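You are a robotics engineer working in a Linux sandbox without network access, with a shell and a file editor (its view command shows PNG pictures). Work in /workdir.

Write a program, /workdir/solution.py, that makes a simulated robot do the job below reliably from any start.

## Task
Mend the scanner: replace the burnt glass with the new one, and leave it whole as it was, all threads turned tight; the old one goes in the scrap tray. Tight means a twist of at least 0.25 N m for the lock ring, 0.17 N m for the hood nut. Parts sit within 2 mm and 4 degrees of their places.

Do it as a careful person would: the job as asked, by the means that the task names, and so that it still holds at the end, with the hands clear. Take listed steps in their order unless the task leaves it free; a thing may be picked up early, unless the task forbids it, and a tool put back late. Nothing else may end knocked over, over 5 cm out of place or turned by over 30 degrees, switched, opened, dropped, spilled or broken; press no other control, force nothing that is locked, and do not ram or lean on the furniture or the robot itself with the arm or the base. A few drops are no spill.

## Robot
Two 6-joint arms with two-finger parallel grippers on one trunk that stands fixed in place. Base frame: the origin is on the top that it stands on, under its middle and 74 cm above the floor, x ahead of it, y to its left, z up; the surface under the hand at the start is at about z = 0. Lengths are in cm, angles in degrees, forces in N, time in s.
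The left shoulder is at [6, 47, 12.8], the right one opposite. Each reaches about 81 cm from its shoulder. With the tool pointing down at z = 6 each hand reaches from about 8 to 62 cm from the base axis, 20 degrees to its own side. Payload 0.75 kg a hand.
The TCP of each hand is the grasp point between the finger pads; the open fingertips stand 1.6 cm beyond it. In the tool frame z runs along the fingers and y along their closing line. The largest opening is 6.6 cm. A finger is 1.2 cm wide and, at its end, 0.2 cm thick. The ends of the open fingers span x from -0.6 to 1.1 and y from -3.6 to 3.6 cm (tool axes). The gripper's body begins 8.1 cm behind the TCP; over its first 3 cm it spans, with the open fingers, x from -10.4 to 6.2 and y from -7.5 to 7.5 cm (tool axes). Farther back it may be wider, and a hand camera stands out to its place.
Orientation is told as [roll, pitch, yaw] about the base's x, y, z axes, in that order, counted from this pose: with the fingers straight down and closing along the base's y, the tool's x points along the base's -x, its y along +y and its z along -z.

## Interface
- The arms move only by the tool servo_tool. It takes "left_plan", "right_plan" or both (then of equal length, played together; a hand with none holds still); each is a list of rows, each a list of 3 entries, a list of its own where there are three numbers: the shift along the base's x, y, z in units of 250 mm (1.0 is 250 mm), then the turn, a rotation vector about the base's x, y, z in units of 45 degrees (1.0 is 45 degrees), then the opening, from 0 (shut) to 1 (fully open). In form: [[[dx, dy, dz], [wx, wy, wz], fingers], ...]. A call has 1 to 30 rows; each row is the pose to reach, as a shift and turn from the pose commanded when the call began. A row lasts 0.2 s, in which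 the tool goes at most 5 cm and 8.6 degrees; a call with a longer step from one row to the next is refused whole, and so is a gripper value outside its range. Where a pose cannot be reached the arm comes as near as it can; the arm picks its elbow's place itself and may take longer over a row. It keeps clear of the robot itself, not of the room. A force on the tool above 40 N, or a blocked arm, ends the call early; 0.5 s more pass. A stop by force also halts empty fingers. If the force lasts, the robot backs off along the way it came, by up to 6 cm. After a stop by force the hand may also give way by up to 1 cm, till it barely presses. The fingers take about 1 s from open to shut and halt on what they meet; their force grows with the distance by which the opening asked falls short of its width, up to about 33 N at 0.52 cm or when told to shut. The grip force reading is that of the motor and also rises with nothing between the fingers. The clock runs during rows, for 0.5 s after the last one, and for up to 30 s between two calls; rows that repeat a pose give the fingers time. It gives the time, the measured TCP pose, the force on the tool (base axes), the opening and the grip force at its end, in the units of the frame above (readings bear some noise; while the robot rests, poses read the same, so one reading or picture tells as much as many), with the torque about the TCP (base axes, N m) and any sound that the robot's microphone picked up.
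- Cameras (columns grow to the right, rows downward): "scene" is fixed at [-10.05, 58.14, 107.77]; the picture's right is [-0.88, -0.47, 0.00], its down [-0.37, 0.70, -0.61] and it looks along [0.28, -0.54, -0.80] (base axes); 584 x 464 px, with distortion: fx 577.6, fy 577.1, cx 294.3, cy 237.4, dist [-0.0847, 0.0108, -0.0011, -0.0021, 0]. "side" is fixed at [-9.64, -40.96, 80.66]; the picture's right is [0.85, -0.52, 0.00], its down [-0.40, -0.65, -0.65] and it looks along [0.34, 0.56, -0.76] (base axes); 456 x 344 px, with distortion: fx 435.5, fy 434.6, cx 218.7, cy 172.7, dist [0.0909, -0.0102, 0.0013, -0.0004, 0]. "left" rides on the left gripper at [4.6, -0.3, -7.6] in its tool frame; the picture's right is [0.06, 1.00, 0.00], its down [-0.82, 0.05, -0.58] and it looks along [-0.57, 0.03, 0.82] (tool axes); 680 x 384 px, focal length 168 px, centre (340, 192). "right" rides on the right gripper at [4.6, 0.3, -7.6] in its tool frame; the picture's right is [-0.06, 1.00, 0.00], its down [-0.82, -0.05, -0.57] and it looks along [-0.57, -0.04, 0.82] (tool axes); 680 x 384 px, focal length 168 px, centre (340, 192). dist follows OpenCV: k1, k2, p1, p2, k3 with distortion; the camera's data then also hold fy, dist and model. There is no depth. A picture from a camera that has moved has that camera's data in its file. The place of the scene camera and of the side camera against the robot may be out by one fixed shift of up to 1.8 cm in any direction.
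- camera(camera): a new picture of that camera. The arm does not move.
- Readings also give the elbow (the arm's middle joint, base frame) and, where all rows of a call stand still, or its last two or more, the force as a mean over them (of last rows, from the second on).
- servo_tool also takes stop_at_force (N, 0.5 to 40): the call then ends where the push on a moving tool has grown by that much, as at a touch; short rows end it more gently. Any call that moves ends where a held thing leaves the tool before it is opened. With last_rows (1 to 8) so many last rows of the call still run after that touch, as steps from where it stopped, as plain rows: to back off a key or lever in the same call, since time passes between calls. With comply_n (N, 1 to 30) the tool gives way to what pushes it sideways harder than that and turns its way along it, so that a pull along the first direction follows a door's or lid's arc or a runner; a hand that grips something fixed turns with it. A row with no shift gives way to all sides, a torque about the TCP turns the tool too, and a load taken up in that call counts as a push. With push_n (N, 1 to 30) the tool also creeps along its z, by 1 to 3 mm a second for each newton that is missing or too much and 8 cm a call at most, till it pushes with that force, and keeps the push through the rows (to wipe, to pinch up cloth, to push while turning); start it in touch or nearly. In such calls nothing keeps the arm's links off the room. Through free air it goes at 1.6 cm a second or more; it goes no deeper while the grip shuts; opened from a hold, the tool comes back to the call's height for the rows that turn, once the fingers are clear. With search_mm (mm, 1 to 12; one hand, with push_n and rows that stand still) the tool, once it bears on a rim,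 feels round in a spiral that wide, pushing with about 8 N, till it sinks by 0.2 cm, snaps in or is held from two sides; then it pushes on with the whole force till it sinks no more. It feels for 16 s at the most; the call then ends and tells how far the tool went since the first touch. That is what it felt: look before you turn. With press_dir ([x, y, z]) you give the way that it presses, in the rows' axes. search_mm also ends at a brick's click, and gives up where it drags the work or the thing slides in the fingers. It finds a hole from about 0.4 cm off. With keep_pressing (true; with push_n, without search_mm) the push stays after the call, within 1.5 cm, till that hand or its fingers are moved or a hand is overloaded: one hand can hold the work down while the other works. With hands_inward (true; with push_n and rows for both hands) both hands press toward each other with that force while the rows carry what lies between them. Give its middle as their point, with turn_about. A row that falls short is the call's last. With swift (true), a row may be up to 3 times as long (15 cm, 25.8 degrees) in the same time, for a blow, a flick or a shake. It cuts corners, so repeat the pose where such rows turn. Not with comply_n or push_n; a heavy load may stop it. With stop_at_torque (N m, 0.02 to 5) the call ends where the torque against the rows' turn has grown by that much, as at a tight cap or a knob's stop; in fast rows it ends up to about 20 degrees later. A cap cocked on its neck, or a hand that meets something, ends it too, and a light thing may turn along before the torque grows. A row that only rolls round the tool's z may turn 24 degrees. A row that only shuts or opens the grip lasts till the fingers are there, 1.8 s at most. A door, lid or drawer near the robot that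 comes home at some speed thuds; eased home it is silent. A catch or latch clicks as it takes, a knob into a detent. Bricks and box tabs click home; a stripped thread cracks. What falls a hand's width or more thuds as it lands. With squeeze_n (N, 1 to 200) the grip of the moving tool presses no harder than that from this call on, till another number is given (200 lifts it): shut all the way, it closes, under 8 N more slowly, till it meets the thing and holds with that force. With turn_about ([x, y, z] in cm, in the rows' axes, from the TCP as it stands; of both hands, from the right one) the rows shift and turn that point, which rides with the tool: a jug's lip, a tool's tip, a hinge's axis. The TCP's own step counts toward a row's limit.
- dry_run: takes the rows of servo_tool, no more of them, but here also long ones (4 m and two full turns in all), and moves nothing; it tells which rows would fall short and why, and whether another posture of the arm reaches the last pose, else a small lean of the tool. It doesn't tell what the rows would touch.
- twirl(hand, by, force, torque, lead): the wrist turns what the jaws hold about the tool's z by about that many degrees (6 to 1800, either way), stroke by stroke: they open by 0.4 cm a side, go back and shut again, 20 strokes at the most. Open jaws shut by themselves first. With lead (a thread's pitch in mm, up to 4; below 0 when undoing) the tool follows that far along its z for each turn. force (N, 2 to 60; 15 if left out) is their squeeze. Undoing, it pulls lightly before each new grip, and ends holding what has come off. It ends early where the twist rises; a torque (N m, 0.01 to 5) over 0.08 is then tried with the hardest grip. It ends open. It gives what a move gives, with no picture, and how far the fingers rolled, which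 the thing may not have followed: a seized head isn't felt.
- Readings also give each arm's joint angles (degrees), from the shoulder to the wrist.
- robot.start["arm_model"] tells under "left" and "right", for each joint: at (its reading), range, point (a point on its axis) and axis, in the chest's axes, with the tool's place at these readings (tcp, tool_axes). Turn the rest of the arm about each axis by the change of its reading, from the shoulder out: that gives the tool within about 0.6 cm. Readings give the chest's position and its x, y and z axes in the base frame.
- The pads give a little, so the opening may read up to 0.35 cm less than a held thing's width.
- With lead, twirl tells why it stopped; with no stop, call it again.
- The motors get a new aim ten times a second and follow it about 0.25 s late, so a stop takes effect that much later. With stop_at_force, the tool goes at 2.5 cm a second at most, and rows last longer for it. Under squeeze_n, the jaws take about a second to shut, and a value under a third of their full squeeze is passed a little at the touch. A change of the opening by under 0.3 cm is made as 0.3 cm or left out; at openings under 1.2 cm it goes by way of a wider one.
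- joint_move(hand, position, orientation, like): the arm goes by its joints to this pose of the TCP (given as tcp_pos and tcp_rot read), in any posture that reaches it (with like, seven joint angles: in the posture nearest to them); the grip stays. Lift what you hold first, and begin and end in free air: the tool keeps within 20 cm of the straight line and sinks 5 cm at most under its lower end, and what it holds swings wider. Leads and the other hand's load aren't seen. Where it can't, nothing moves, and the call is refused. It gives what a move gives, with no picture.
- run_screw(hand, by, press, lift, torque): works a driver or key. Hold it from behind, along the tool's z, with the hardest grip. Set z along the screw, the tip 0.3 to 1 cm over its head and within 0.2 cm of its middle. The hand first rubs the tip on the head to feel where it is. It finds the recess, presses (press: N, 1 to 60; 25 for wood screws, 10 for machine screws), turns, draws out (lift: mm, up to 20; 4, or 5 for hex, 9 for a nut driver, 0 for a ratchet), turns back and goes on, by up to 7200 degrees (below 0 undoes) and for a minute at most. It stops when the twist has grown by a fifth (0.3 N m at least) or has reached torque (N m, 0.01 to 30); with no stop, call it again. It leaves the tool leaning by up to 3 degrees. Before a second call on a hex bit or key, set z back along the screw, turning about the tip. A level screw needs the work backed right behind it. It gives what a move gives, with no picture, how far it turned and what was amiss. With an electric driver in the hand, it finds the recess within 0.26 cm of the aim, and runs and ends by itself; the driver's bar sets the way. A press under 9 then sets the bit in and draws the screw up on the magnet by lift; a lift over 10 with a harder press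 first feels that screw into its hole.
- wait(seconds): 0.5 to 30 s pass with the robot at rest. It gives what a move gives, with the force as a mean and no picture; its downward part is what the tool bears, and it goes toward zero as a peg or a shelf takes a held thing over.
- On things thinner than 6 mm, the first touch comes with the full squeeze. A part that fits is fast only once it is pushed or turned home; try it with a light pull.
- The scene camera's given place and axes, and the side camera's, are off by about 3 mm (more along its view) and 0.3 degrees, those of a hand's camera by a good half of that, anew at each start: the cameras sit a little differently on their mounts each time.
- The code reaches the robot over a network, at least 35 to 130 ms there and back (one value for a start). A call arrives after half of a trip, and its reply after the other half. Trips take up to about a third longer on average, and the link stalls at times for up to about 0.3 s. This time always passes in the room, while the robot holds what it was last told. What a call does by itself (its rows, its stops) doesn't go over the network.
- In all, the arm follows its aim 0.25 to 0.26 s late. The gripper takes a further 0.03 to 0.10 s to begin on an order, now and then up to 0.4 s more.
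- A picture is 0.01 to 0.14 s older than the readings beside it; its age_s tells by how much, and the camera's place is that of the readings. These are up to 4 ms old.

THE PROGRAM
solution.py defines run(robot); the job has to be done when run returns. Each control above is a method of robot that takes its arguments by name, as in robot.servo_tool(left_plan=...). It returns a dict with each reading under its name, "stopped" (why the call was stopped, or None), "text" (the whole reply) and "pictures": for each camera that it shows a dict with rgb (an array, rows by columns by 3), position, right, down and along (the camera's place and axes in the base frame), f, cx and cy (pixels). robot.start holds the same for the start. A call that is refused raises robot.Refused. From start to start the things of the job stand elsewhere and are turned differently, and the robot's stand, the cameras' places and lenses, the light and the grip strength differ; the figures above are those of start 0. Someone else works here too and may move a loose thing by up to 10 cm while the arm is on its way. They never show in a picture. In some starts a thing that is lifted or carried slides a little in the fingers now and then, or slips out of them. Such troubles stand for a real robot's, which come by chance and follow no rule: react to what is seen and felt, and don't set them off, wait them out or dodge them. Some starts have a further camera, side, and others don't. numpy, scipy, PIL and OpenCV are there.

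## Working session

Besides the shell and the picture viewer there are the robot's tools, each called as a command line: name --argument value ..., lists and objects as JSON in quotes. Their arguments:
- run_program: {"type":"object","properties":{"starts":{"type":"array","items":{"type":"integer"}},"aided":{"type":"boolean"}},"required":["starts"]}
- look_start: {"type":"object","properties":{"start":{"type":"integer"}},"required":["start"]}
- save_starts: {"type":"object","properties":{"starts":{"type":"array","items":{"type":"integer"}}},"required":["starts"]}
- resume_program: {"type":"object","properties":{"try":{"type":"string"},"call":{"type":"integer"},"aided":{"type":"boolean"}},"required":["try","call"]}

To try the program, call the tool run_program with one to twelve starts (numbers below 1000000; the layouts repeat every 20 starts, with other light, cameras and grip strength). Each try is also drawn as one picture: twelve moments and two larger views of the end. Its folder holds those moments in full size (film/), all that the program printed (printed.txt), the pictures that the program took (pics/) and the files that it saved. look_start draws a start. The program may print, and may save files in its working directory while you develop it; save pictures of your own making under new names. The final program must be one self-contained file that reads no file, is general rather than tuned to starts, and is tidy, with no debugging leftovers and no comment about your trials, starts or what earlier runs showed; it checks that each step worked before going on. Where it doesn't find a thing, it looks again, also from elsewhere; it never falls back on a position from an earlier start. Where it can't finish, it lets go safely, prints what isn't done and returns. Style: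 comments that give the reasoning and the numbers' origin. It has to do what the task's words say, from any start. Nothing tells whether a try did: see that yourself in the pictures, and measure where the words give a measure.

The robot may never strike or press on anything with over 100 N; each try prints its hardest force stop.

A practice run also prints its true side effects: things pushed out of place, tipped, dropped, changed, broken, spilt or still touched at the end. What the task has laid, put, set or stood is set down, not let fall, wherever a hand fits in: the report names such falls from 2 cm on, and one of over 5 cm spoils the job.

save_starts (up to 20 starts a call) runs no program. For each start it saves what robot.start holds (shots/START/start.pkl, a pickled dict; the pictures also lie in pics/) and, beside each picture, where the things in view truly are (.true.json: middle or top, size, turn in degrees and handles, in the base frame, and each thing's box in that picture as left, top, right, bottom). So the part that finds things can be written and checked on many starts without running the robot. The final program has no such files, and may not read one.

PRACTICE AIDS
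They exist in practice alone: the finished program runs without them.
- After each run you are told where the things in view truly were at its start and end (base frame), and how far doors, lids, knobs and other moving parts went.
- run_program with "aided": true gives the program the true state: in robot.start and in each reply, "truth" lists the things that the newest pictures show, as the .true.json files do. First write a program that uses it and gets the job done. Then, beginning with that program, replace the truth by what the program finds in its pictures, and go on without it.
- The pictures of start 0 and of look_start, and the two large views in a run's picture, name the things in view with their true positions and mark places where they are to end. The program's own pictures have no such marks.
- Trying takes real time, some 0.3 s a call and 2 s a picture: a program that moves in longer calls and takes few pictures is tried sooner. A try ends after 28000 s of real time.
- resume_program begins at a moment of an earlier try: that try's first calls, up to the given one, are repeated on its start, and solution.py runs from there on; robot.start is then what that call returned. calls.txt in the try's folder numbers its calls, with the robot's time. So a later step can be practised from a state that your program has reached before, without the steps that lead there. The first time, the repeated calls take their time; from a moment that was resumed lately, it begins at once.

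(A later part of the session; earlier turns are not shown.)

```bash
cd /workdir; ls; ls -la src src_018; wc -l src/*.py; cat build.sh
```

```text
ba0.py
build.sh
ctx.sh
e1.py
exp_base.py
fing.py
kin.py
lg.sh
mont.py
pics
runs
shots
solution.py
src
src_018
start0
t1.py
t2.py
t3.py
t4.py
t5.py
tmp
v0.py
src:
total 156
drwxr-xr-x 2 agent agent  4096 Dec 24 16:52 .
drwxr-xr-x 9 agent agent  4096 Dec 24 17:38 ..
-rw-r--r-- 1 agent agent  4632 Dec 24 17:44 a_geom.py
-rw-r--r-- 1 agent agent  7900 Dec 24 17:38 b_view.py
-rw-r--r-- 1 agent agent 11632 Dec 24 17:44 c_arm.py
-rw-r--r-- 1 agent agent  5508 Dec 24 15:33 d_survey.py
-rw-r--r-- 1 agent agent  6637 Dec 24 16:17 dev.py
-rw-r--r-- 1 agent agent    17 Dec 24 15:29 e0.py
-rw-r--r-- 1 agent agent    27 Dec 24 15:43 e1.py
-rw-r--r-- 1 agent agent  3792 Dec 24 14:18 e2.py
-rw-r--r-- 1 agent agent  2207 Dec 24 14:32 e3.py
-rw-r--r-- 1 agent agent  3972 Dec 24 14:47 e4.py
-rw-r--r-- 1 agent agent  5204 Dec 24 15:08 e5.py
-rw-r--r-- 1 agent agent   878 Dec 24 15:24 e6.py
-rw-r--r-- 1 agent agent  2125 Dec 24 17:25 e7.py
-rw-r--r-- 1 agent agent  9510 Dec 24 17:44 e_parts.py
-rw-r--r-- 1 agent agent 10604 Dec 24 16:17 f_room.py
-rw-r--r-- 1 agent agent 28977 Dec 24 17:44 g_hand.py
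-rw-r--r-- 1 agent agent  7490 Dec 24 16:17 h_job.py
-rw-r--r-- 1 agent agent  3766 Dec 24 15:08 xx.txt

src_018:
total 148
drwxr-xr-x 2 agent agent  4096 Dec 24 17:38 .
drwxr-xr-x 9 agent agent  4096 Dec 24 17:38 ..
-rw-r--r-- 1 agent agent  4114 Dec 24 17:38 a_geom.py
-rw-r--r-- 1 agent agent  7703 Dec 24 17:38 b_view.py
-rw-r--r-- 1 agent agent 10090 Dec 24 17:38 c_arm.py
-rw-r--r-- 1 agent agent  5508 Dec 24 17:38 d_survey.py
-rw-r--r-- 1 agent agent  6637 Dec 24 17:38 dev.py
-rw-r--r-- 1 agent agent    17 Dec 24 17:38 e0.py
-rw-r--r-- 1 agent agent    27 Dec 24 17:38 e1.py
-rw-r--r-- 1 agent agent  3792 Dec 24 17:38 e2.py
-rw-r--r-- 1 agent agent  2207 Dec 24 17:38 e3.py
-rw-r--r-- 1 agent agent  3972 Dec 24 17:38 e4.py
-rw-r--r-- 1 agent agent  5204 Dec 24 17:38 e5.py
-rw-r--r-- 1 agent agent   878 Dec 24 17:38 e6.py
-rw-r--r-- 1 agent agent  2125 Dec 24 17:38 e7.py
-rw-r--r-- 1 agent agent  8787 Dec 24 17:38 e_parts.py
-rw-r--r-- 1 agent agent 10604 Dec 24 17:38 f_room.py
-rw-r--r-- 1 agent agent 22048 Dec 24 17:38 g_hand.py
-rw-r--r-- 1 agent agent  7490 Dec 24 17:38 h_job.py
-rw-r--r-- 1 agent agent  3766 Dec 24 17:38 xx.txt
   132 src/a_geom.py
   152 src/b_view.py
   222 src/c_arm.py
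   109 src/d_survey.py
   114 src/dev.py
     1 src/e0.py
     1 src/e1.py
    59 src/e2.py
    35 src/e3.py
    66 src/e4.py
    86 src/e5.py
    14 src/e6.py
    35 src/e7.py
   176 src/e_parts.py
   190 src/f_room.py
   551 src/g_hand.py
   174 src/h_job.py
  2117 total
cd /workdir; cat src/[a-z]_*.py src/dev.py src/$1 > solution.py; python3 -c "import solution"
```

```bash
cd /workdir; cat src/a_geom.py src/b_view.py
```

```text
from itertools import product

import cv2
import numpy as np
from scipy.spatial import ConvexHull
from scipy.spatial.transform import Rotation

# Lengths are in cm and angles in degrees throughout.

# The scanner, in its own frame: origin on the table under the lens, y along the
# line of the two studs.  Sizes were measured in hand-camera pictures.
PLATE_X, PLATE_Y, PLATE_Z = 4.53, 8.77, 6.2  # half sizes and height of the black top
PLATE_THICK = 1.0
STUD_Y = 7.0

# The gripper, in the tool frame (from the robot's data sheet).
FULL_OPEN = 6.6
TIP = 1.6                                    # the fingertips stand this far beyond the TCP
DOWN = np.diag([-1.0, 1.0, -1.0])            # tool axes at roll = pitch = yaw = 0
UP = np.array([0.0, 0.0, 1.0])


class Trouble(Exception):
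    """A step did not work out."""


def rot(vector):
    return cv2.Rodrigues(np.radians(np.asarray(vector, float)))[0]


def rotvec(matrix):
    return Rotation.from_matrix(matrix).as_rotvec(degrees=True)


def spin(yaw):
    return rot([0.0, 0.0, yaw])


def facing(yaw, lean=0.0):
    """Axes of a tool that points down, leaning about its closing line (above 0: camera up)."""
    return spin(yaw) @ DOWN @ rot([0.0, lean, 0.0])


def lean_for(axis):
    """The lean at which an axis, given in the tool frame, points up."""
    return np.degrees(np.arctan2(axis[0], -axis[2]))


def aligning(axis, goal):
    """The least turn that takes one direction to another."""
    normal = np.cross(axis, goal)
    return rot(normal / (length(normal) + 1e-9) * np.degrees(np.arctan2(length(normal), axis @ goal)))


def wrap(angle, period=360.0):
    return (angle + period / 2) % period - period / 2


def tilt_of(axes):
    """The angle between a part's axis and the vertical."""
    return np.degrees(np.arccos(np.clip(axes[2, 2], -1, 1)))


def heading_of(vector):
    return np.degrees(np.arctan2(vector[1], vector[0]))


def yaw_of(axes):
    """Heading of a part or a tool whose y axis is about level."""
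    return np.degrees(np.arctan2(-axes[0, 1], axes[1, 1]))


def length(vector):
    return float(np.linalg.norm(vector))


def circle(centre, radius, count=24):
    angle = np.arange(count) * 2 * np.pi / count
    return np.asarray(centre, float) + radius * np.c_[np.cos(angle), np.sin(angle), 0 * angle]


def box(x, y, z):
    return np.array([[-x, -y, z], [x, -y, z], [x, y, z], [-x, y, z]], float)


class Chain:
    """Kinematics of one arm, from the model that the robot gives."""

    REAL = [0, 1, 3, 4, 5, 6]                # the third of the seven readings is no joint

    def __init__(self, model, chest, chest_axes):
        to_base = np.array(chest_axes).T
        self.at = np.array(model["at"])[self.REAL]
        self.limits = np.array(model["range"])[self.REAL]
        self.points = np.array(model["point"])[self.REAL] @ to_base.T + chest
        axes = np.array(model["axis"])[self.REAL] @ to_base.T
        self.axes = axes / np.linalg.norm(axes, axis=1)[:, None]
        self.tcp = to_base @ model["tcp"] + chest
        self.tool = Rotation.from_matrix(to_base @ np.array(model["tool_axes"]).T).as_matrix()
        self.shoulder = self.points[1]

    def forward(self, q):
        """TCP, tool axes and the Jacobian (cm and degrees per degree) at joint angles q."""
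        turn, shift, axes, points = np.eye(3), np.zeros(3), [], []
        for axis, point, angle in zip(self.axes, self.points, q - self.at):
            axes.append(turn @ axis)
            points.append(turn @ point + shift)
            step = rot(axis * angle)
            shift = shift + turn @ (point - step @ point)
            turn = turn @ step
        tcp, axes = turn @ self.tcp + shift, np.array(axes)
        jacobian = np.vstack([np.radians(np.cross(axes, tcp - np.array(points))).T, axes.T])
        return tcp, turn @ self.tool, jacobian

    def elbow(self, q):
        point = self.points[2]
        for k in (1, 0):
            point = self.points[k] + rot(self.axes[k] * (q[k] - self.at[k])) @ (point - self.points[k])
        return point

    def inverse(self, tcp, axes, q):
        """Joint angles near q for a pose, or None where the arm is too short."""
        q = np.array(q, float)
        for _ in range(40):
            now, now_axes, jacobian = self.forward(q)
            error = np.r_[tcp - now, rotvec(axes @ now_axes.T)]
            if np.abs(error).max() < 1e-3:
                return q
            step = np.linalg.lstsq(jacobian, error, rcond=None)[0]
            q += step * min(1.0, 25.0 / np.abs(step).max())
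            q[2] = max(q[2], 3.0)            # never through the stretched elbow
        return None


class View:
    """A picture and the pose of its camera (columns of `axes`: right, down, along)."""

    def __init__(self, picture, position=None, axes=None):
        self.rgb = picture["rgb"].astype(np.float32)
        self.position = np.array(picture["position"]) if position is None else position
        self.axes = np.array([picture[k] for k in ("right", "down", "along")]).T if axes is None else axes
        self.focal = np.array([picture["f"], picture.get("fy", picture["f"])])
        self.centre = np.array([picture["cx"], picture["cy"]]) - 0.5   # pixel middles are whole numbers
        self.dist = picture.get("dist")
        self.hidden = np.zeros(self.rgb.shape[:2], np.uint8)           # what the fingers and their load cover
        self.colours = {}

    def project(self, points):
        local = (points - self.position) @ self.axes
        xy = local[..., :2] / np.maximum(local[..., 2:], 1e-3)
        if self.dist is not None:
            k1, k2, p1, p2, k3 = self.dist
            x, y = np.moveaxis(np.clip(xy, -1.2, 1.2), -1, 0)         # the lens model holds in the picture only
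            r2 = x * x + y * y
            gain = 1 + r2 * (k1 + r2 * (k2 + r2 * k3))
            xy = np.stack([x * gain + 2 * p1 * x * y + p2 * (r2 + 2 * x * x),
                           y * gain + p1 * (r2 + 2 * y * y) + 2 * p2 * x * y], -1)
        return xy * self.focal + self.centre

    def outward(self, points, tangents):
        """Pixels of points on an outline, and the unit normals to the left of their tangents."""
        pixels = self.project(points)
        along = self.project(points + 0.01 * tangents) - pixels
        along /= np.linalg.norm(along, axis=-1, keepdims=True)
        return pixels, np.stack([along[..., 1], -along[..., 0]], -1)

    def cover(self, mask, points):
        """Mark the convex outline of some points in a mask."""
        pixels = np.clip(self.project(points), -4000, 4000)
        return cv2.fillConvexPoly(mask, cv2.convexHull(np.round(pixels).astype(np.int32)), 1)

    def paint(self, colour):
        if colour not in self.colours:
            self.colours[colour] = paint(self.rgb, colour)
        return self.colours[colour]


def sample(image, pixels, outside=None):
    """Image values at fractional pixels; the last axis of the result is the channel."""
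    flat = pixels.reshape(-1, pixels.shape[-2], 2).astype(np.float32)
    border = cv2.BORDER_REPLICATE if outside is None else cv2.BORDER_CONSTANT
    values = cv2.remap(image, flat, None, cv2.INTER_LINEAR, borderMode=border, borderValue=(outside or 0,) * 4)
    return values.reshape(*pixels.shape[:-1], -1)


STEP = 0.25                                   # profiles across an edge are read every quarter pixel


def profiles(image, pixels, normals, reach):
    """Offsets within reach, and the image one pixel inside and outside of each."""
    offsets = np.arange(-reach - 1, reach + 1 + STEP / 2, STEP)
    values = sample(image, pixels[:, None] + normals[:, None] * offsets[:, None])
    span = int(1 / STEP)
    return offsets[span:-span], values[:, :-2 * span], values[:, 2 * span:]


def dark_edge(view, pixels, normals, reach):
    """Offsets, the colour step at each, and how well it fits the border of something black."""
    offsets, inner, outer = profiles(view.rgb, pixels, normals, reach)
    step = np.linalg.norm(outer - inner, axis=2) * (outer.max(2) > inner.max(2))
    return offsets, step, np.minimum(step / (inner.max(2) + 25), 0.8)


def peaks(offsets, step, guess):
    """Middle and height of the step that lies within a pixel of each guess."""
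    near = np.abs(offsets - guess[:, None]) <= 1.0
    top = (step * near).argmax(1)
    height = step[np.arange(len(step)), top]
    weight = np.clip(step - 0.6 * height[:, None], 0, None) * (np.abs(offsets - offsets[top][:, None]) <= 1.5)
    return (weight * offsets).sum(1) / (weight.sum(1) + 1e-9), height


def straight_edge(view, pixels, normals, reach):
    """How far the two ends of a straight dark edge lie from the predicted pixels, or None."""
    offsets, step, fit = dark_edge(view, pixels, normals, reach + 2)
    place = np.linalg.norm(pixels - pixels[0], axis=1)
    mix = np.c_[1 - place / place[-1], place / place[-1]]
    # Try all lines in reach, so that glints and clutter at single points count for little.
    ends = np.arange(-reach, reach + 0.01, 0.5)
    lines = np.stack(np.meshgrid(ends, ends), -1).reshape(-1, 2)
    lines = lines[np.abs(lines[:, 0] - lines[:, 1]) <= 1 + 0.15 * place[-1]]
    index = np.round((lines @ mix.T - offsets[0]) / STEP).astype(int)
    score = fit[np.arange(len(fit)), index].mean(1) * (1 - 0.15 * (lines ** 2).mean(1) / reach ** 2)
    line = lines[score.argmax()]
    found, height = peaks(offsets, step, mix @ line)
    for _ in range(4):
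        weight = np.minimum(height / 20, 1) ** 2 / (1 + ((found - mix @ line) / 0.35) ** 2)
        line = np.linalg.solve(mix.T @ (mix * weight[:, None]) + 1e-3 * np.eye(2), mix.T @ (found * weight) + 1e-3 * line)
    if weight.mean() < 0.35 or score.max() < 0.12:
        return None
    return line, weight.sum()


# Outline of a finger in the tool frame, with y counted from its pad: the two corners
# of the tip, then a point farther back on the camera's side and on the far side.
FINGER = np.array([[0.883, 0.026, 1.642], [-0.119, 0.006, 1.590], [1.569, 1.871, -2.0], [-2.125, 0.560, -4.0]])


def finger_outline(side, width):
    return (FINGER + [0, width / 2, 0]) * [1, side, 1]


def camera_mount(picture, hand, width):
    """Place and axes of a hand camera in the tool frame.

    The camera sits up to 3 mm off its drawing, so its place is fitted to the outline
    of the fingers.  Its turn is off by 0.2 degrees only, and is left as drawn."""
    s = 1 if hand == "left" else -1
    axes = Rotation.from_matrix(np.array([[s * 0.0597, 0.9982, 0.0002], [-0.8166, s * 0.0488, -0.5751],
                                          [-0.5741, s * 0.0343, 0.8181]]).T).as_matrix()
    drawn = np.array([4.647, -s * 0.283, -7.594])
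    view = View(picture, drawn.copy(), axes)
    edges = []
    for side in (-1, 1):
        near, far, back, far_back = finger_outline(side, width)
        for a, b, first, last in ((near, far, 0.2, 0.8), (back, near, 0.4, 0.93), (far, far_back, 0.05, 0.8)):
            edges.append((a + np.linspace(first, last, 14)[:, None] * (b - a), side * (a - b)))
    for reach in (8, 4, 2):
        rows, wanted = list(np.eye(3) / 0.15), list((drawn - view.position) / 0.15)
        for points, tangent in edges:
            pixels, normals = view.outward(points, tangent)
            edge = straight_edge(view, pixels, normals, reach)
            for end, offset in zip((0, -1), edge[0] if edge else ()):
                moved = view.project(points[end] - 1e-3 * np.eye(3)) - pixels[end]
                rows.append(moved @ normals[end] / 1e-3 / 0.3)
                wanted.append(offset / 0.3)
        rows, wanted, weight = np.array(rows), np.array(wanted), np.ones(len(rows))
        for _ in range(5):
            shift = np.linalg.lstsq(rows * weight[:, None], wanted * weight, rcond=None)[0]
            weight[3:] = 1 / np.sqrt(1 + (rows @ shift - wanted)[3:] ** 2)
        view.position = view.position + shift
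    return (view.position, axes) if weight[3:].sum() > 6 else None


def finger_mask(picture, mount, width):
    """The part of a hand's picture that its fingers cover: all below their upper outlines."""
    view = View(picture, *mount)
    for side in (-1, 1):
        near, far, back, far_back = view.project(finger_outline(side, width))
        knuckle = near + 2.2 * (back - near)
        outline = [far + 4 * (far_back - far), far, near, knuckle, knuckle + [side * 60, -8],
                   knuckle + [side * 600, 20], knuckle + [side * 600, 900]]
        cv2.fillPoly(view.hidden, [np.round(outline).astype(np.int32)], 1)
    return view.hidden
```

```bash
cd /workdir; cat src/c_arm.py
```

```text
class Arm:
    """One arm.  It keeps its command in joint angles and makes up for the joints' friction."""

    # A moving joint trails its command by about this much (low ends of measured values,
    # since too much would overshoot).
    FRICTION = np.array([0.22, 0.6, 0.33, 0.1, 0.08, 0.3])
    ROLL = 160.0                              # the wrist rolls 175 degrees each way

    def __init__(self, robot, side, survey):
        self.robot, self.side, self.survey = robot, side, survey
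        start = robot.start
        self.chain = Chain(start["arm_model"][side], np.array(start["chest position"]), start["chest axes"])
        self.roll_sense = np.sign(self.chain.axes[5, 2])
        self.mount = None
        self.opening = start[side + "_gripper_width"]
        self.load = np.zeros(6)               # the share of the command that friction is holding back
        self.note(start)
        self.command = self.chain.inverse(self.read_tcp, facing(round(yaw_of(self.read_axes) / 5) * 5), self.q)
        self.sag = self.command - self.q

    def note(self, reply):
        def get(name):
            return np.array(reply[f"{self.side}_{name}"])

        self.read_tcp = get("tcp_pos")
        self.read_axes = Rotation.from_euler("xyz", get("tcp_rot"), degrees=True).as_matrix() @ DOWN
        self.force, self.torque = get("wrist_force"), get("wrist_torque")
        self.width = float(get("gripper_width"))
        q = get("joint angles")[Chain.REAL]
        # The pose is read more finely than the joint angles.
        fine = self.chain.inverse(self.read_tcp, self.read_axes, q)
        self.q = q if fine is None else fine

    def pose(self):
        """True TCP and tool axes, as far as the pictures have told."""
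        return self.chain.forward(self.q + self.survey.offsets(self.side))[:2]

    def camera(self, errors):
        """The hand camera's place and axes, given the errors of the joints and of its own turn."""
        tcp, axes, _ = self.chain.forward(self.q + errors[:6])
        tips, turned = tcp + TIP * axes[:, 2], axes @ rot(errors[6:])   # the fingertips fix its place
        return tips + turned @ (self.mount[0] - TIP * UP), turned @ self.mount[1]

    def look(self):
        picture = self.robot.camera(camera=self.side)["pictures"][self.side]
        if self.mount is None:
            self.mount = camera_mount(picture, self.side, self.width)
        if self.mount is None:
            raise Trouble(f"the {self.side} camera does not show its fingers")
        view = View(picture, *self.camera(self.survey.errors(self.side)))
        view.hidden = finger_mask(picture, self.mount, self.width)
        return view

    def rows(self, commands, openings):
        tcp, axes, _ = self.chain.forward(self.command)
        rows, before = [], np.zeros(3)
        for command, opening in zip(commands, openings):
            to, to_axes, _ = self.chain.forward(command)
            turn = rotvec(to_axes @ axes.T)
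            if length(turn - before) > 180:   # count on past half a turn
                turn *= 1 - 360 / length(turn)
            rows.append([list((to - tcp) / 25), list(turn / 45), min(opening / FULL_OPEN, 1.0)])
            before = turn
        return {self.side + "_plan": rows}

    def send(self, commands, openings=None, **options):
        """Play joint commands, one a row.  Tells whether a stop that was asked for ended them."""
        openings = openings or [self.opening] * len(commands)
        for first in range(0, len(commands), 30):
            batch = slice(first, first + 30)
            reply = self.robot.servo_tool(**self.rows(commands[batch], openings[batch]), **options)
            self.note(reply)
            self.opening = openings[batch][-1]
            if reply["stopped"]:
                # The robot does not tell where its command stands now: near the arm is the best guess.
                self.command, self.load = self.q + self.sag, np.zeros(6)
                if "stop_at_torque" in options and "torque" in reply["stopped"]:
                    return True
                raise Trouble(reply["stopped"])
            for command in commands[batch]:
                self.load = np.clip(self.load + command - self.command, -self.FRICTION, self.FRICTION)
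                self.command = np.array(command)
        return False

    def follow(self, path, opening=None, free=True):
        """Go through joint angles (as read), leading each joint by its friction.

        In free air, what is left of the gap to the command is the arm's sag."""
        commands, load = [], self.load
        before = self.q if free else self.command - self.sag - load
        travel = np.abs(path[-1] - before)[:5].max()
        for q in path:
            moving = np.abs(q - before) > 0.02
            load = np.where(moving, np.sign(q - before) * self.FRICTION, load)
            before = np.where(moving, q, before)
            commands.append(q + self.sag + load)
        self.send(commands + commands[-1:], opening and [opening] * (len(commands) + 1))
        if free:
            self.sag += min(0.6 + 0.02 * travel, 1.0) * (self.command - self.q - self.load - self.sag)

    def bearing(self, point):
        return heading_of(point - self.chain.shoulder)

    def roll_for(self, tcp, axes):
        """How far the tool is turned against the arm's own heading, counter-clockwise from above."""
        return wrap(yaw_of(axes) - self.bearing(tcp))

    def joints_for(self, tcp, axes):
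        """Joint angles (as read) that truly give a pose, or None."""
        near = self.chain.at.copy()
        near[0] += (self.bearing(tcp) - self.bearing(self.chain.tcp)) * np.sign(self.chain.axes[0, 2])
        near[5] += (self.roll_for(tcp, axes) - self.roll_for(self.chain.tcp, self.chain.tool)) * self.roll_sense
        q = self.chain.inverse(tcp, axes, near)
        return None if q is None else q - self.survey.offsets(self.side)

    def reaches(self, tcp, axes):
        """Whether a pose leaves all joints some room.  The elbow is straight at a reading of 11 degrees."""
        q, (low, high) = self.joints_for(tcp, axes), self.chain.limits.T
        return q is not None and q[2] > 30 and q[4] > 20 and bool(((low + 5 < q) & (q < high - 5)).all())

    def polar(self, point):
        """Bearing, distance from the shoulder's axis, and height."""
        return np.array([self.bearing(point), length((point - self.chain.shoulder)[:2]), point[2]])

    def unpolar(self, bearing, radius, height):
        return np.r_[self.chain.shoulder[:2], height] + spin(bearing) @ [radius, 0, 0]

    def line(self, start, end, speed):
        """Poses along an arc round the shoulder that starts and ends gently.  The wrist rolls evenly."""
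        (now, now_axes), (tcp, axes) = start, end
        first, change = self.polar(now), self.polar(tcp) - self.polar(now)
        turn = change[0] + self.roll_for(tcp, axes) - self.roll_for(now, now_axes)
        lean = rotvec(axes @ (spin(turn) @ now_axes).T)
        way = length(change * [np.radians(first[1] + max(change[1], 0)), 1, 1])
        count = int(np.ceil(1.5 * max(way / speed, (abs(turn) + length(lean)) / 6.5, 0.6)))
        times = np.arange(1, count + 1) / count
        return [(self.unpolar(*first + t * change), rot(t * lean) @ spin(t * turn) @ now_axes)
                for t in times ** 2 * (3 - 2 * times)]

    def trace(self, poses, opening=None, free=True):
        path = [self.joints_for(*pose) for pose in poses]
        if any(q is None for q in path):
            raise Trouble(f"the {self.side} arm is too short")
        self.follow(path, opening, free)

    def move(self, tcp, axes, opening=None, speed=3.5, free=True):
        self.trace(self.line(self.pose(), (tcp, axes), speed), opening, free)

    def miss(self, point, axes, tip):
        """How far a point of the tool (`tip`) and its axes are from their aim, and the joints' effect on both."""
        tcp, now_axes, jacobian = self.chain.forward(self.q + self.survey.offsets(self.side))
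        lever = now_axes @ tip
        jacobian[:3] += np.radians(np.cross(jacobian[3:].T, lever)).T
        return np.r_[point - tcp - lever, rotvec(axes @ now_axes.T)], jacobian

    def settle(self, point, axes, tip=np.zeros(3), within=0.07, height=0.25):
        """Bring a point of the tool to a place, with the tool's axes within a degree.

        The big joints stick and then jump by a millimetre, so the last correction is left
        to the wrist, at the price of a slight lean."""
        scale, stress = 1 / np.array([within, within, height, 1.0, 1.0, 0.8]), np.array([5, 5, 1, 1, 1, 1])
        for _ in range(5):
            error, jacobian = self.miss(point, axes, tip)
            error *= scale
            if np.abs(error).max() < 1:
                return
            for joints in ([3, 4, 5], [0, 3, 4, 5], [1, 2, 3, 4, 5], [0, 1, 2, 3, 4, 5]):
                effect = jacobian[:, joints] * scale[:, None]
                step = np.zeros(6)
                step[joints] = np.linalg.lstsq(effect * stress[:, None], error * stress, rcond=None)[0]
                if np.abs(error - effect @ step[joints]).max() < 0.8:
                    break
            self.follow([self.q + step * k for k in np.linspace(0, 1, 2 + int(np.abs(step).max() / 2))[1:]])

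    def lower(self, point, axes, tip):
        """Lower a point of the tool in small steps until it is at a place, or rests on something (then True).

        The big joints keep their direction, and so their friction; the wrist alone steers."""
        aim, lag, calm, steered = self.command - self.sag - self.load, 0.0, None, False
        error, jacobian = self.miss(point, axes, tip)
        while (gap := -error[2]) > 0.15:
            steered = length(error[:2]) > 0.12 and not steered    # far off the line: steer first
            step = 0.0 if steered else 0.3
            aim = aim + self.rise(-step)
            aim[3:] += 0.8 * np.linalg.solve(jacobian[[0, 1, 5], 3:], np.clip(error[[0, 1, 5]], [-0.25, -0.25, -1], [0.25, 0.25, 1]))
            self.follow([aim], free=False)
            error, jacobian = self.miss(point, axes, tip)
            sunk = gap + error[2]
            lag += step - sunk
            calm = calm or max(self.force[2], 2.0)
            # The arm is a spring of some 25 N a centimetre, so this lag is a push of about 10 N.
            if step and (lag > 0.38 and sunk < 0.13 or self.force[2] > calm + 6):
                return True
        return False

    def grip(self, opening, **options):
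        """Take all push out of the command (friction keeps the arm where it is), then work the fingers."""
        self.send([self.q + self.sag] * 3, [self.opening, self.opening, opening], **options)
        self.load = np.zeros(6)

    def rise(self, height):
        """The change of the joints that lifts the tool by a little."""
        return np.linalg.solve(self.chain.forward(self.q + self.survey.offsets(self.side))[2], [0, 0, height, 0, 0, 0])

    @property
    def roll(self):
        return self.q[5] * self.roll_sense

    def stroke(self, angle, rise=0.0, pace=23.0, **options):
        """Roll the wrist, counter-clockwise from above for a positive angle, while rising."""
        change = self.rise(rise)
        change[5] += angle * self.roll_sense

        def rows(pace):
            return [self.command + change * share for share in np.linspace(0, 1, 2 + int(abs(angle) / pace))[1:]]

        try:
            return self.send(rows(pace), **options)
        except self.robot.Refused:            # only a pure roll may go faster than 8.6 degrees a row
            return self.send(rows(8.0), **options)
```

```bash
cd /workdir; cat src/d_survey.py src/e_parts.py
```

```text
class Survey:
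    """A Kalman filter for the scanner's place and the errors of the joint readings.

    The scanner is screwed to the table and its black top is a sharp rectangle.  Each
    picture of it tells where the hand truly is; a fixed offset in each joint carries
    that over to other poses."""

    ARM = [1.0, 1.0, 1.0, 2.5, 2.5, 2.0, 0.2, 0.2, 0.2]          # spread of six offsets and the camera's turn
    DRIFT = np.array([0.03, 0.03, 0.03, 0.06, 0.06, 0.06, 0, 0, 0])   # play in the gears, from picture to picture

    def __init__(self):
        self.state = np.zeros(21)             # the scanner's x, y and yaw; the left arm; the right arm
        self.cov = np.diag(np.array([1.2, 1.2, 3.0] + 2 * self.ARM) ** 2)

    @staticmethod
    def span(side):
        return slice(3, 12) if side == "left" else slice(12, 21)

    def errors(self, side):
        return self.state[self.span(side)]

    def offsets(self, side):
        return self.errors(side)[:6]

    @property
    def axes(self):
        return spin(self.state[2])

    def place(self, points):
        """Points of the scanner's frame in the base frame."""
        return np.asarray(points, float) @ self.axes.T + [*self.state[:2], 0.0]

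    def aim(self, view, arm, state):
        """Set a view's camera pose, in the scanner's frame, for a state."""
        position, axes = arm.camera(state[self.span(arm.side)])
        back = spin(-state[2])
        view.position, view.axes = back @ (position - [*state[:2], 0.0]), back @ axes

    @staticmethod
    def plate_edges(view, solids):
        """The stretches of the top's four edges that a view (in the scanner's frame) shows."""
        hidden = view.hidden.copy()
        for solid in solids:
            view.cover(hidden, solid)
        hidden = cv2.dilate(hidden, np.ones((7, 7), np.uint8)).astype(np.float32)
        hidden[:4] = hidden[-4:] = hidden[:, :4] = hidden[:, -4:] = 1
        corners = box(PLATE_X, PLATE_Y, PLATE_Z)
        for a, b in zip(corners, np.roll(corners, -1, 0)):
            tangent = (b - a) / length(b - a)
            points = a + np.arange(0.3, length(b - a) - 0.29, 0.2)[:, None] * tangent
            beyond = (view.position - a) @ np.cross(tangent, UP)
            if beyond > 0:                    # seen from outside, the black ends at the plate's lower edge
                points = points - PLATE_THICK * UP
            points = points[sample(hidden, view.project(points))[:, 0] == 0]
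            if len(points) >= 8:
                yield points, -tangent

    def absorb(self, view, arm, state, points, targets, normals, noise):
        """The state, its covariance and the misfits once points have been seen on lines in a view."""
        def misfit(trial):
            self.aim(view, arm, trial)
            return ((targets - view.project(points)) * normals).sum(1)

        spread, units = noise, np.eye(len(state))
        for _ in range(4):
            error, slope = misfit(state), np.zeros((len(points), len(state)))
            for k in [0, 1, 2, *range(len(state))[self.span(arm.side)]]:
                slope[:, k] = (error - misfit(state + 1e-3 * units[k])) / 1e-3
            gain = self.cov @ slope.T @ np.linalg.inv(slope @ self.cov @ slope.T + np.diag(spread ** 2))
            state = self.state + gain @ (error + slope @ (state - self.state))
            error = misfit(state)
            spread = noise * np.sqrt(1 + (error / noise / 2) ** 4)       # a false edge loses its say
        cov = self.cov - gain @ slope @ self.cov
        return state, (cov + cov.T) / 2, error

    def update(self, view, arm, solids, rough=None):
        """Correct the state from a hand's view, in which `solids` hide some of the plate.

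        `rough` is the scanner's foot and axes as that view suggests, for a first picture.
        Gives the number of edges that agreed; the view gets its corrected pose."""
        span, state, agreed = self.span(arm.side), self.state, 0
        self.cov[span, span] += np.diag(self.DRIFT ** 2)
        solids = [(solid - self.place([0, 0, 0])) @ self.axes for solid in solids]
        if rough:
            corners = np.repeat(box(PLATE_X, PLATE_Y, PLATE_Z), 2, 0)
            targets = view.project(corners @ rough[1].T + rough[0])
            state = self.absorb(view, arm, state, corners, targets, np.tile(np.eye(2), (4, 1)), np.full(8, 3.0))[0]
        for reach in (9, 4, 2) if rough else (5, 2):
            self.aim(view, arm, state)
            seen = []
            for points, tangent in self.plate_edges(view, solids):
                pixels, normals = view.outward(points, tangent)
                edge = straight_edge(view, pixels, normals, reach)
                for end, offset in zip((0, -1), edge[0] if edge else ()):
                    # Blur makes the black look 0.2 pixels larger.
                    seen.append((points[end], pixels[end] + (offset - 0.2) * normals[end], normals[end],
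                                 np.hypot(0.3, 0.8 / np.sqrt(edge[1]))))
            if not seen:
                agreed = 0
                break
            points, targets, normals, noise = map(np.array, zip(*seen))
            state, cov, error = self.absorb(view, arm, state, points, targets, normals, noise)
            agreed = int((np.abs(error) < 2.5 * noise).reshape(-1, 2).all(1).sum())
        if agreed >= (3 if rough else 2):
            self.state, self.cov = state, cov
        view.position, view.axes = arm.camera(self.errors(arm.side))
        return agreed


HUES = {"brass": 45.0, "red": 5.0, "blue": 214.0}


def ramp(value, low, high):
    return np.clip((value - low) / (high - low), 0, 1)


def paint(rgb, colour):
    """How much each pixel looks like a colour, from 0 to 1."""
    rgb = np.ascontiguousarray(rgb, np.float32)
    hue, saturation, value = np.moveaxis(cv2.cvtColor(rgb, cv2.COLOR_RGB2HSV), -1, 0)
    if colour in HUES:
        off = np.abs(wrap(hue - HUES[colour]))
        return ramp(off, 26, 14) * ramp(saturation * value / (value + 8), 0.28, 0.45)
    # The table's green exceeds its red and blue by a fifth; the light's cast is under a twentieth.
    green = (rgb[..., 1] - (rgb[..., 0] + rgb[..., 2]) / 2) / (value + 8)
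    table = ramp(green, 0.07, 0.13) * ramp(np.abs(hue - 120), 60, 45)
    if colour == "table":
        return table
    light = np.median(value[table > 0.9]) if (table > 0.9).any() else np.median(value)
    if colour == "black":
        return ramp(value / light, 0.62, 0.42) * ramp(green, 0.16, 0.10)
    if colour == "paper":
        return ramp(value / light, 1.05, 1.3) * ramp(green, 0.13, 0.07) * ramp(saturation, 0.35, 0.25)
    return ramp(green, 0.13, 0.07) * ramp(saturation, 0.35, 0.22) * ramp(value / light, 0.5, 0.75)   # silver


def rim(radius, z, y=0.0):
    return circle([0.0, y, z], radius, int(16 + 20 * radius))


def round_hull(points, flat, spacing):
    """Evenly spaced points round the convex outline that some points have when flattened, and its normals."""
    order = cv2.convexHull(flat.astype(np.float32), returnPoints=False)[:, 0]
    order = np.r_[order, order[0]]
    edges = np.diff(flat[order], axis=0)
    run = np.r_[0, np.cumsum(np.linalg.norm(edges, axis=1))]
    at = np.arange(0, run[-1], min(spacing, run[-1] / 24))
    edges = edges[np.searchsorted(run, at, "right") - 1]
    return (np.stack([np.interp(at, run, column) for column in points[order].T], 1),
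            np.c_[edges[:, 1], -edges[:, 0]] / np.linalg.norm(edges, axis=1)[:, None])


def hull_rim(points, spacing=0.3):
    return round_hull(points, points[:, :2], spacing)[0]


def depth_outside(pixels, others):
    """How far pixels lie outside of the convex outline of others (below 0: inside)."""
    hull = cv2.convexHull(others.astype(np.float32))[:, 0]
    edges = np.roll(hull, -1, 0) - hull
    normals = np.c_[edges[:, 1], -edges[:, 0]] / (np.linalg.norm(edges, axis=1)[:, None] + 1e-9)
    return (pixels @ normals.T - (hull * normals).sum(1)).max(1)


class Shape:
    """A part in its own frame, whose origin is the middle of its foot.

    It is made of convex bodies and has a bore, all given by their rims.  The fingers
    take it by its waist, which is a height."""

    def __init__(self, colour, bodies, bore, waist):
        self.colour, self.bodies, self.bore, self.waist = colour, [np.vstack(rims) for rims in bodies], bore, waist
        self.points = np.vstack(self.bodies)
        self.height = self.points[:, 2].max()
        self.radius = self.points[self.points[:, 2] == self.height, 0].max()
        self.reach = np.linalg.norm(self.points[:, :2], axis=1).max()

    def bottom(self, axes):
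        """The height of its lowest point over its foot."""
        return (self.points @ axes[2]).min()

    def contour(self, view, foot, axes):
        """Points on the outline that a view shows, and its normals in the picture."""
        def flat(points):
            return view.project(points @ axes.T + foot)

        found = []
        for body in self.bodies:
            points, normals = round_hull(body, flat(body), 4.0)
            seen = np.min([depth_outside(flat(points), flat(other)) for other in self.bodies], 0) > -0.1
            found.append((points[seen], normals[seen]))
        # Of the bore only the nearest rim is sharp, where one sees past it and through the others.
        edge = self.bore[0 if (view.position - foot) @ axes[:, 2] > self.waist else -1]
        points, normals = round_hull(edge, flat(edge), 4.0)
        seen = np.max([depth_outside(flat(points), flat(other)) for other in self.bore], 0) < 0.1
        found.append((points[seen], -normals[seen]))
        return [np.vstack(column) for column in zip(*found)]

    def draw(self, view, foot, axes):
        """A mask of the pixels that have the part's colour."""
        mask, hole = np.zeros_like(view.hidden), np.ones_like(view.hidden)
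        for body in self.bodies:
            view.cover(mask, body @ axes.T + foot)
        for edge in self.bore:
            hole &= view.cover(np.zeros_like(mask), edge @ axes.T + foot)
        return mask & ~hole

    def shift_in(self, view, colour, foot, axes, reach):
        """The shift in pixels, up to reach, that lays the part's picture on its colour best, and how well."""
        mask = self.draw(view, foot, axes)
        halo = cv2.dilate(mask, np.ones((11, 11), np.uint8)) & ~mask
        free = view.hidden == 0
        if (mask * free).sum() < 30:
            return np.zeros(2), 0.0
        x, y, w, h = cv2.boundingRect(halo)

        def share(area):
            windows = [np.pad(np.float32(image), reach)[y:y + h + 2 * reach, x:x + w + 2 * reach] for image in (colour * free, free)]
            coloured, seen = (cv2.matchTemplate(window, np.float32(area[y:y + h, x:x + w]), cv2.TM_CCORR) for window in windows)
            return coloured / (seen + 0.1 * area.sum())

        _, best, _, where = cv2.minMaxLoc(share(mask) - share(halo))
        return np.array(where) - reach, best

    def edges(self, view, foot, axes, reach):
        """Points of the outline, where a view shows them, their normals, and how far each is to be trusted."""
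        points, normals = self.contour(view, foot, axes)
        pixels, colour = view.project(points @ axes.T + foot), view.paint(self.colour)
        if reach > 5:                         # too far to follow edges: shift the whole picture
            return points, pixels + self.shift_in(view, colour, foot, axes, reach)[0], normals, np.ones(len(points))
        free = sample(np.float32(cv2.dilate(view.hidden, np.ones((5, 5), np.uint8))), pixels, outside=1)[:, 0] == 0
        if not free.any():
            return points[free], pixels[free], normals[free], np.zeros(0)
        points, pixels, normals = points[free], pixels[free], normals[free]
        offsets, inner, outer = profiles(view.rgb, pixels, normals, reach + 1)
        step = np.linalg.norm(outer - inner, axis=2)
        inside = profiles(colour, pixels - normals, normals, reach + 1)[1][..., 0]
        outside = profiles(colour, pixels + normals, normals, reach + 1)[2][..., 0]
        score = np.minimum(step / 25, 1) * inside * (1.25 - outside) * np.exp(-0.5 * (offsets / reach) ** 2)
        offset, _ = peaks(offsets, step, offsets[score.argmax(1)])
        return points, pixels + offset[:, None] * normals, normals, np.minimum(score.max(1) / 0.6, 1)

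    def fit(self, views, foot, axes, spread, frame=np.eye(3), search=0):
        """Fit the pose to the outline in some views.  Gives foot, axes and the share of the outline found.

        `spread` tells how far the guess may be off: three shifts of the waist and three turns
        about it, along the axes of `frame`.  With `search`, it may be that many pixels off."""
        waist, spread = foot + self.waist * axes[:, 2], np.array(spread, float)

        def pose(change):
            turned = rot(frame @ change[3:]) @ axes
            return waist + frame @ change[:3] - self.waist * turned[:, 2], turned

        def misfit(change):
            at, turned = pose(change)
            return np.concatenate([((targets - view.project(points @ turned.T + at)) * normals).sum(1)
                                   for view, (points, targets, normals, _) in zip(views, seen)])

        change = np.zeros(6)
        for reach in [search] * bool(search) + [5, 3, 2, 1.5]:
            seen = [self.edges(view, *pose(change), reach) for view in views]
            trust = np.concatenate([edges[3] for edges in seen])
            if len(trust) < 12:
                return foot, axes, 0.0
            for k in range(5):
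                error = misfit(change)
                slope = np.stack([(error - misfit(change + 1e-3 * unit)) / 1e-3 for unit in np.eye(6)], 1)
                agree = 1 / (1 + (error / (0.3 * reach)) ** 2) if k and reach <= 5 else 1.0
                # Neighbouring points err together, so each counts as good to 1.5 pixels only.
                weight = trust ** 2 * agree / 1.5 ** 2
                change += np.linalg.solve(slope.T @ (slope * weight[:, None]) + np.diag(spread ** -2),
                                          slope.T @ (error * weight) - change / spread ** 2)
        return *pose(change), float(np.mean(trust * (np.abs(error) < 1.0)))


# Radii and heights were fitted to outlines in hand-camera pictures.
NUT = Shape("brass", [[rim(1.155, 2.8), rim(1.14, 1.8)], [rim(0.55, 1.8), rim(0.55, 0.0)]], [rim(0.29, 2.8)], 2.3)
GLASS = Shape("brass", [[rim(1.77, 1.5), rim(1.74, 0.0)]], [rim(1.31, 1.5), rim(1.31, 1.1)], 0.75)
SEAL = Shape("red", [[rim(2.06, 1.0), rim(2.06, 0.0)]], [rim(1.28, 1.0), rim(1.28, 0.5), rim(1.85, 0.0)], 0.5)
RING = Shape("blue", [[rim(2.6, 2.5), rim(2.65, 0.0)]], [rim(1.42, 2.5), rim(1.42, 2.1), rim(2.35, 0.0)], 1.25)
FLANGE = [hull_rim(np.vstack([rim(3.64, z), rim(1.21, z, STUD_Y), rim(1.21, z, -STUD_Y)])) for z in (0.0, 0.4)]
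HOOD = Shape("silver", [FLANGE, [rim(3.2, 0.4), rim(3.25, 3.8), rim(2.1, 5.2)], [rim(2.1, 5.2), rim(2.03, 6.4)]],
             [rim(1.75, 6.4), rim(1.75, 5.2)], 5.8)
```

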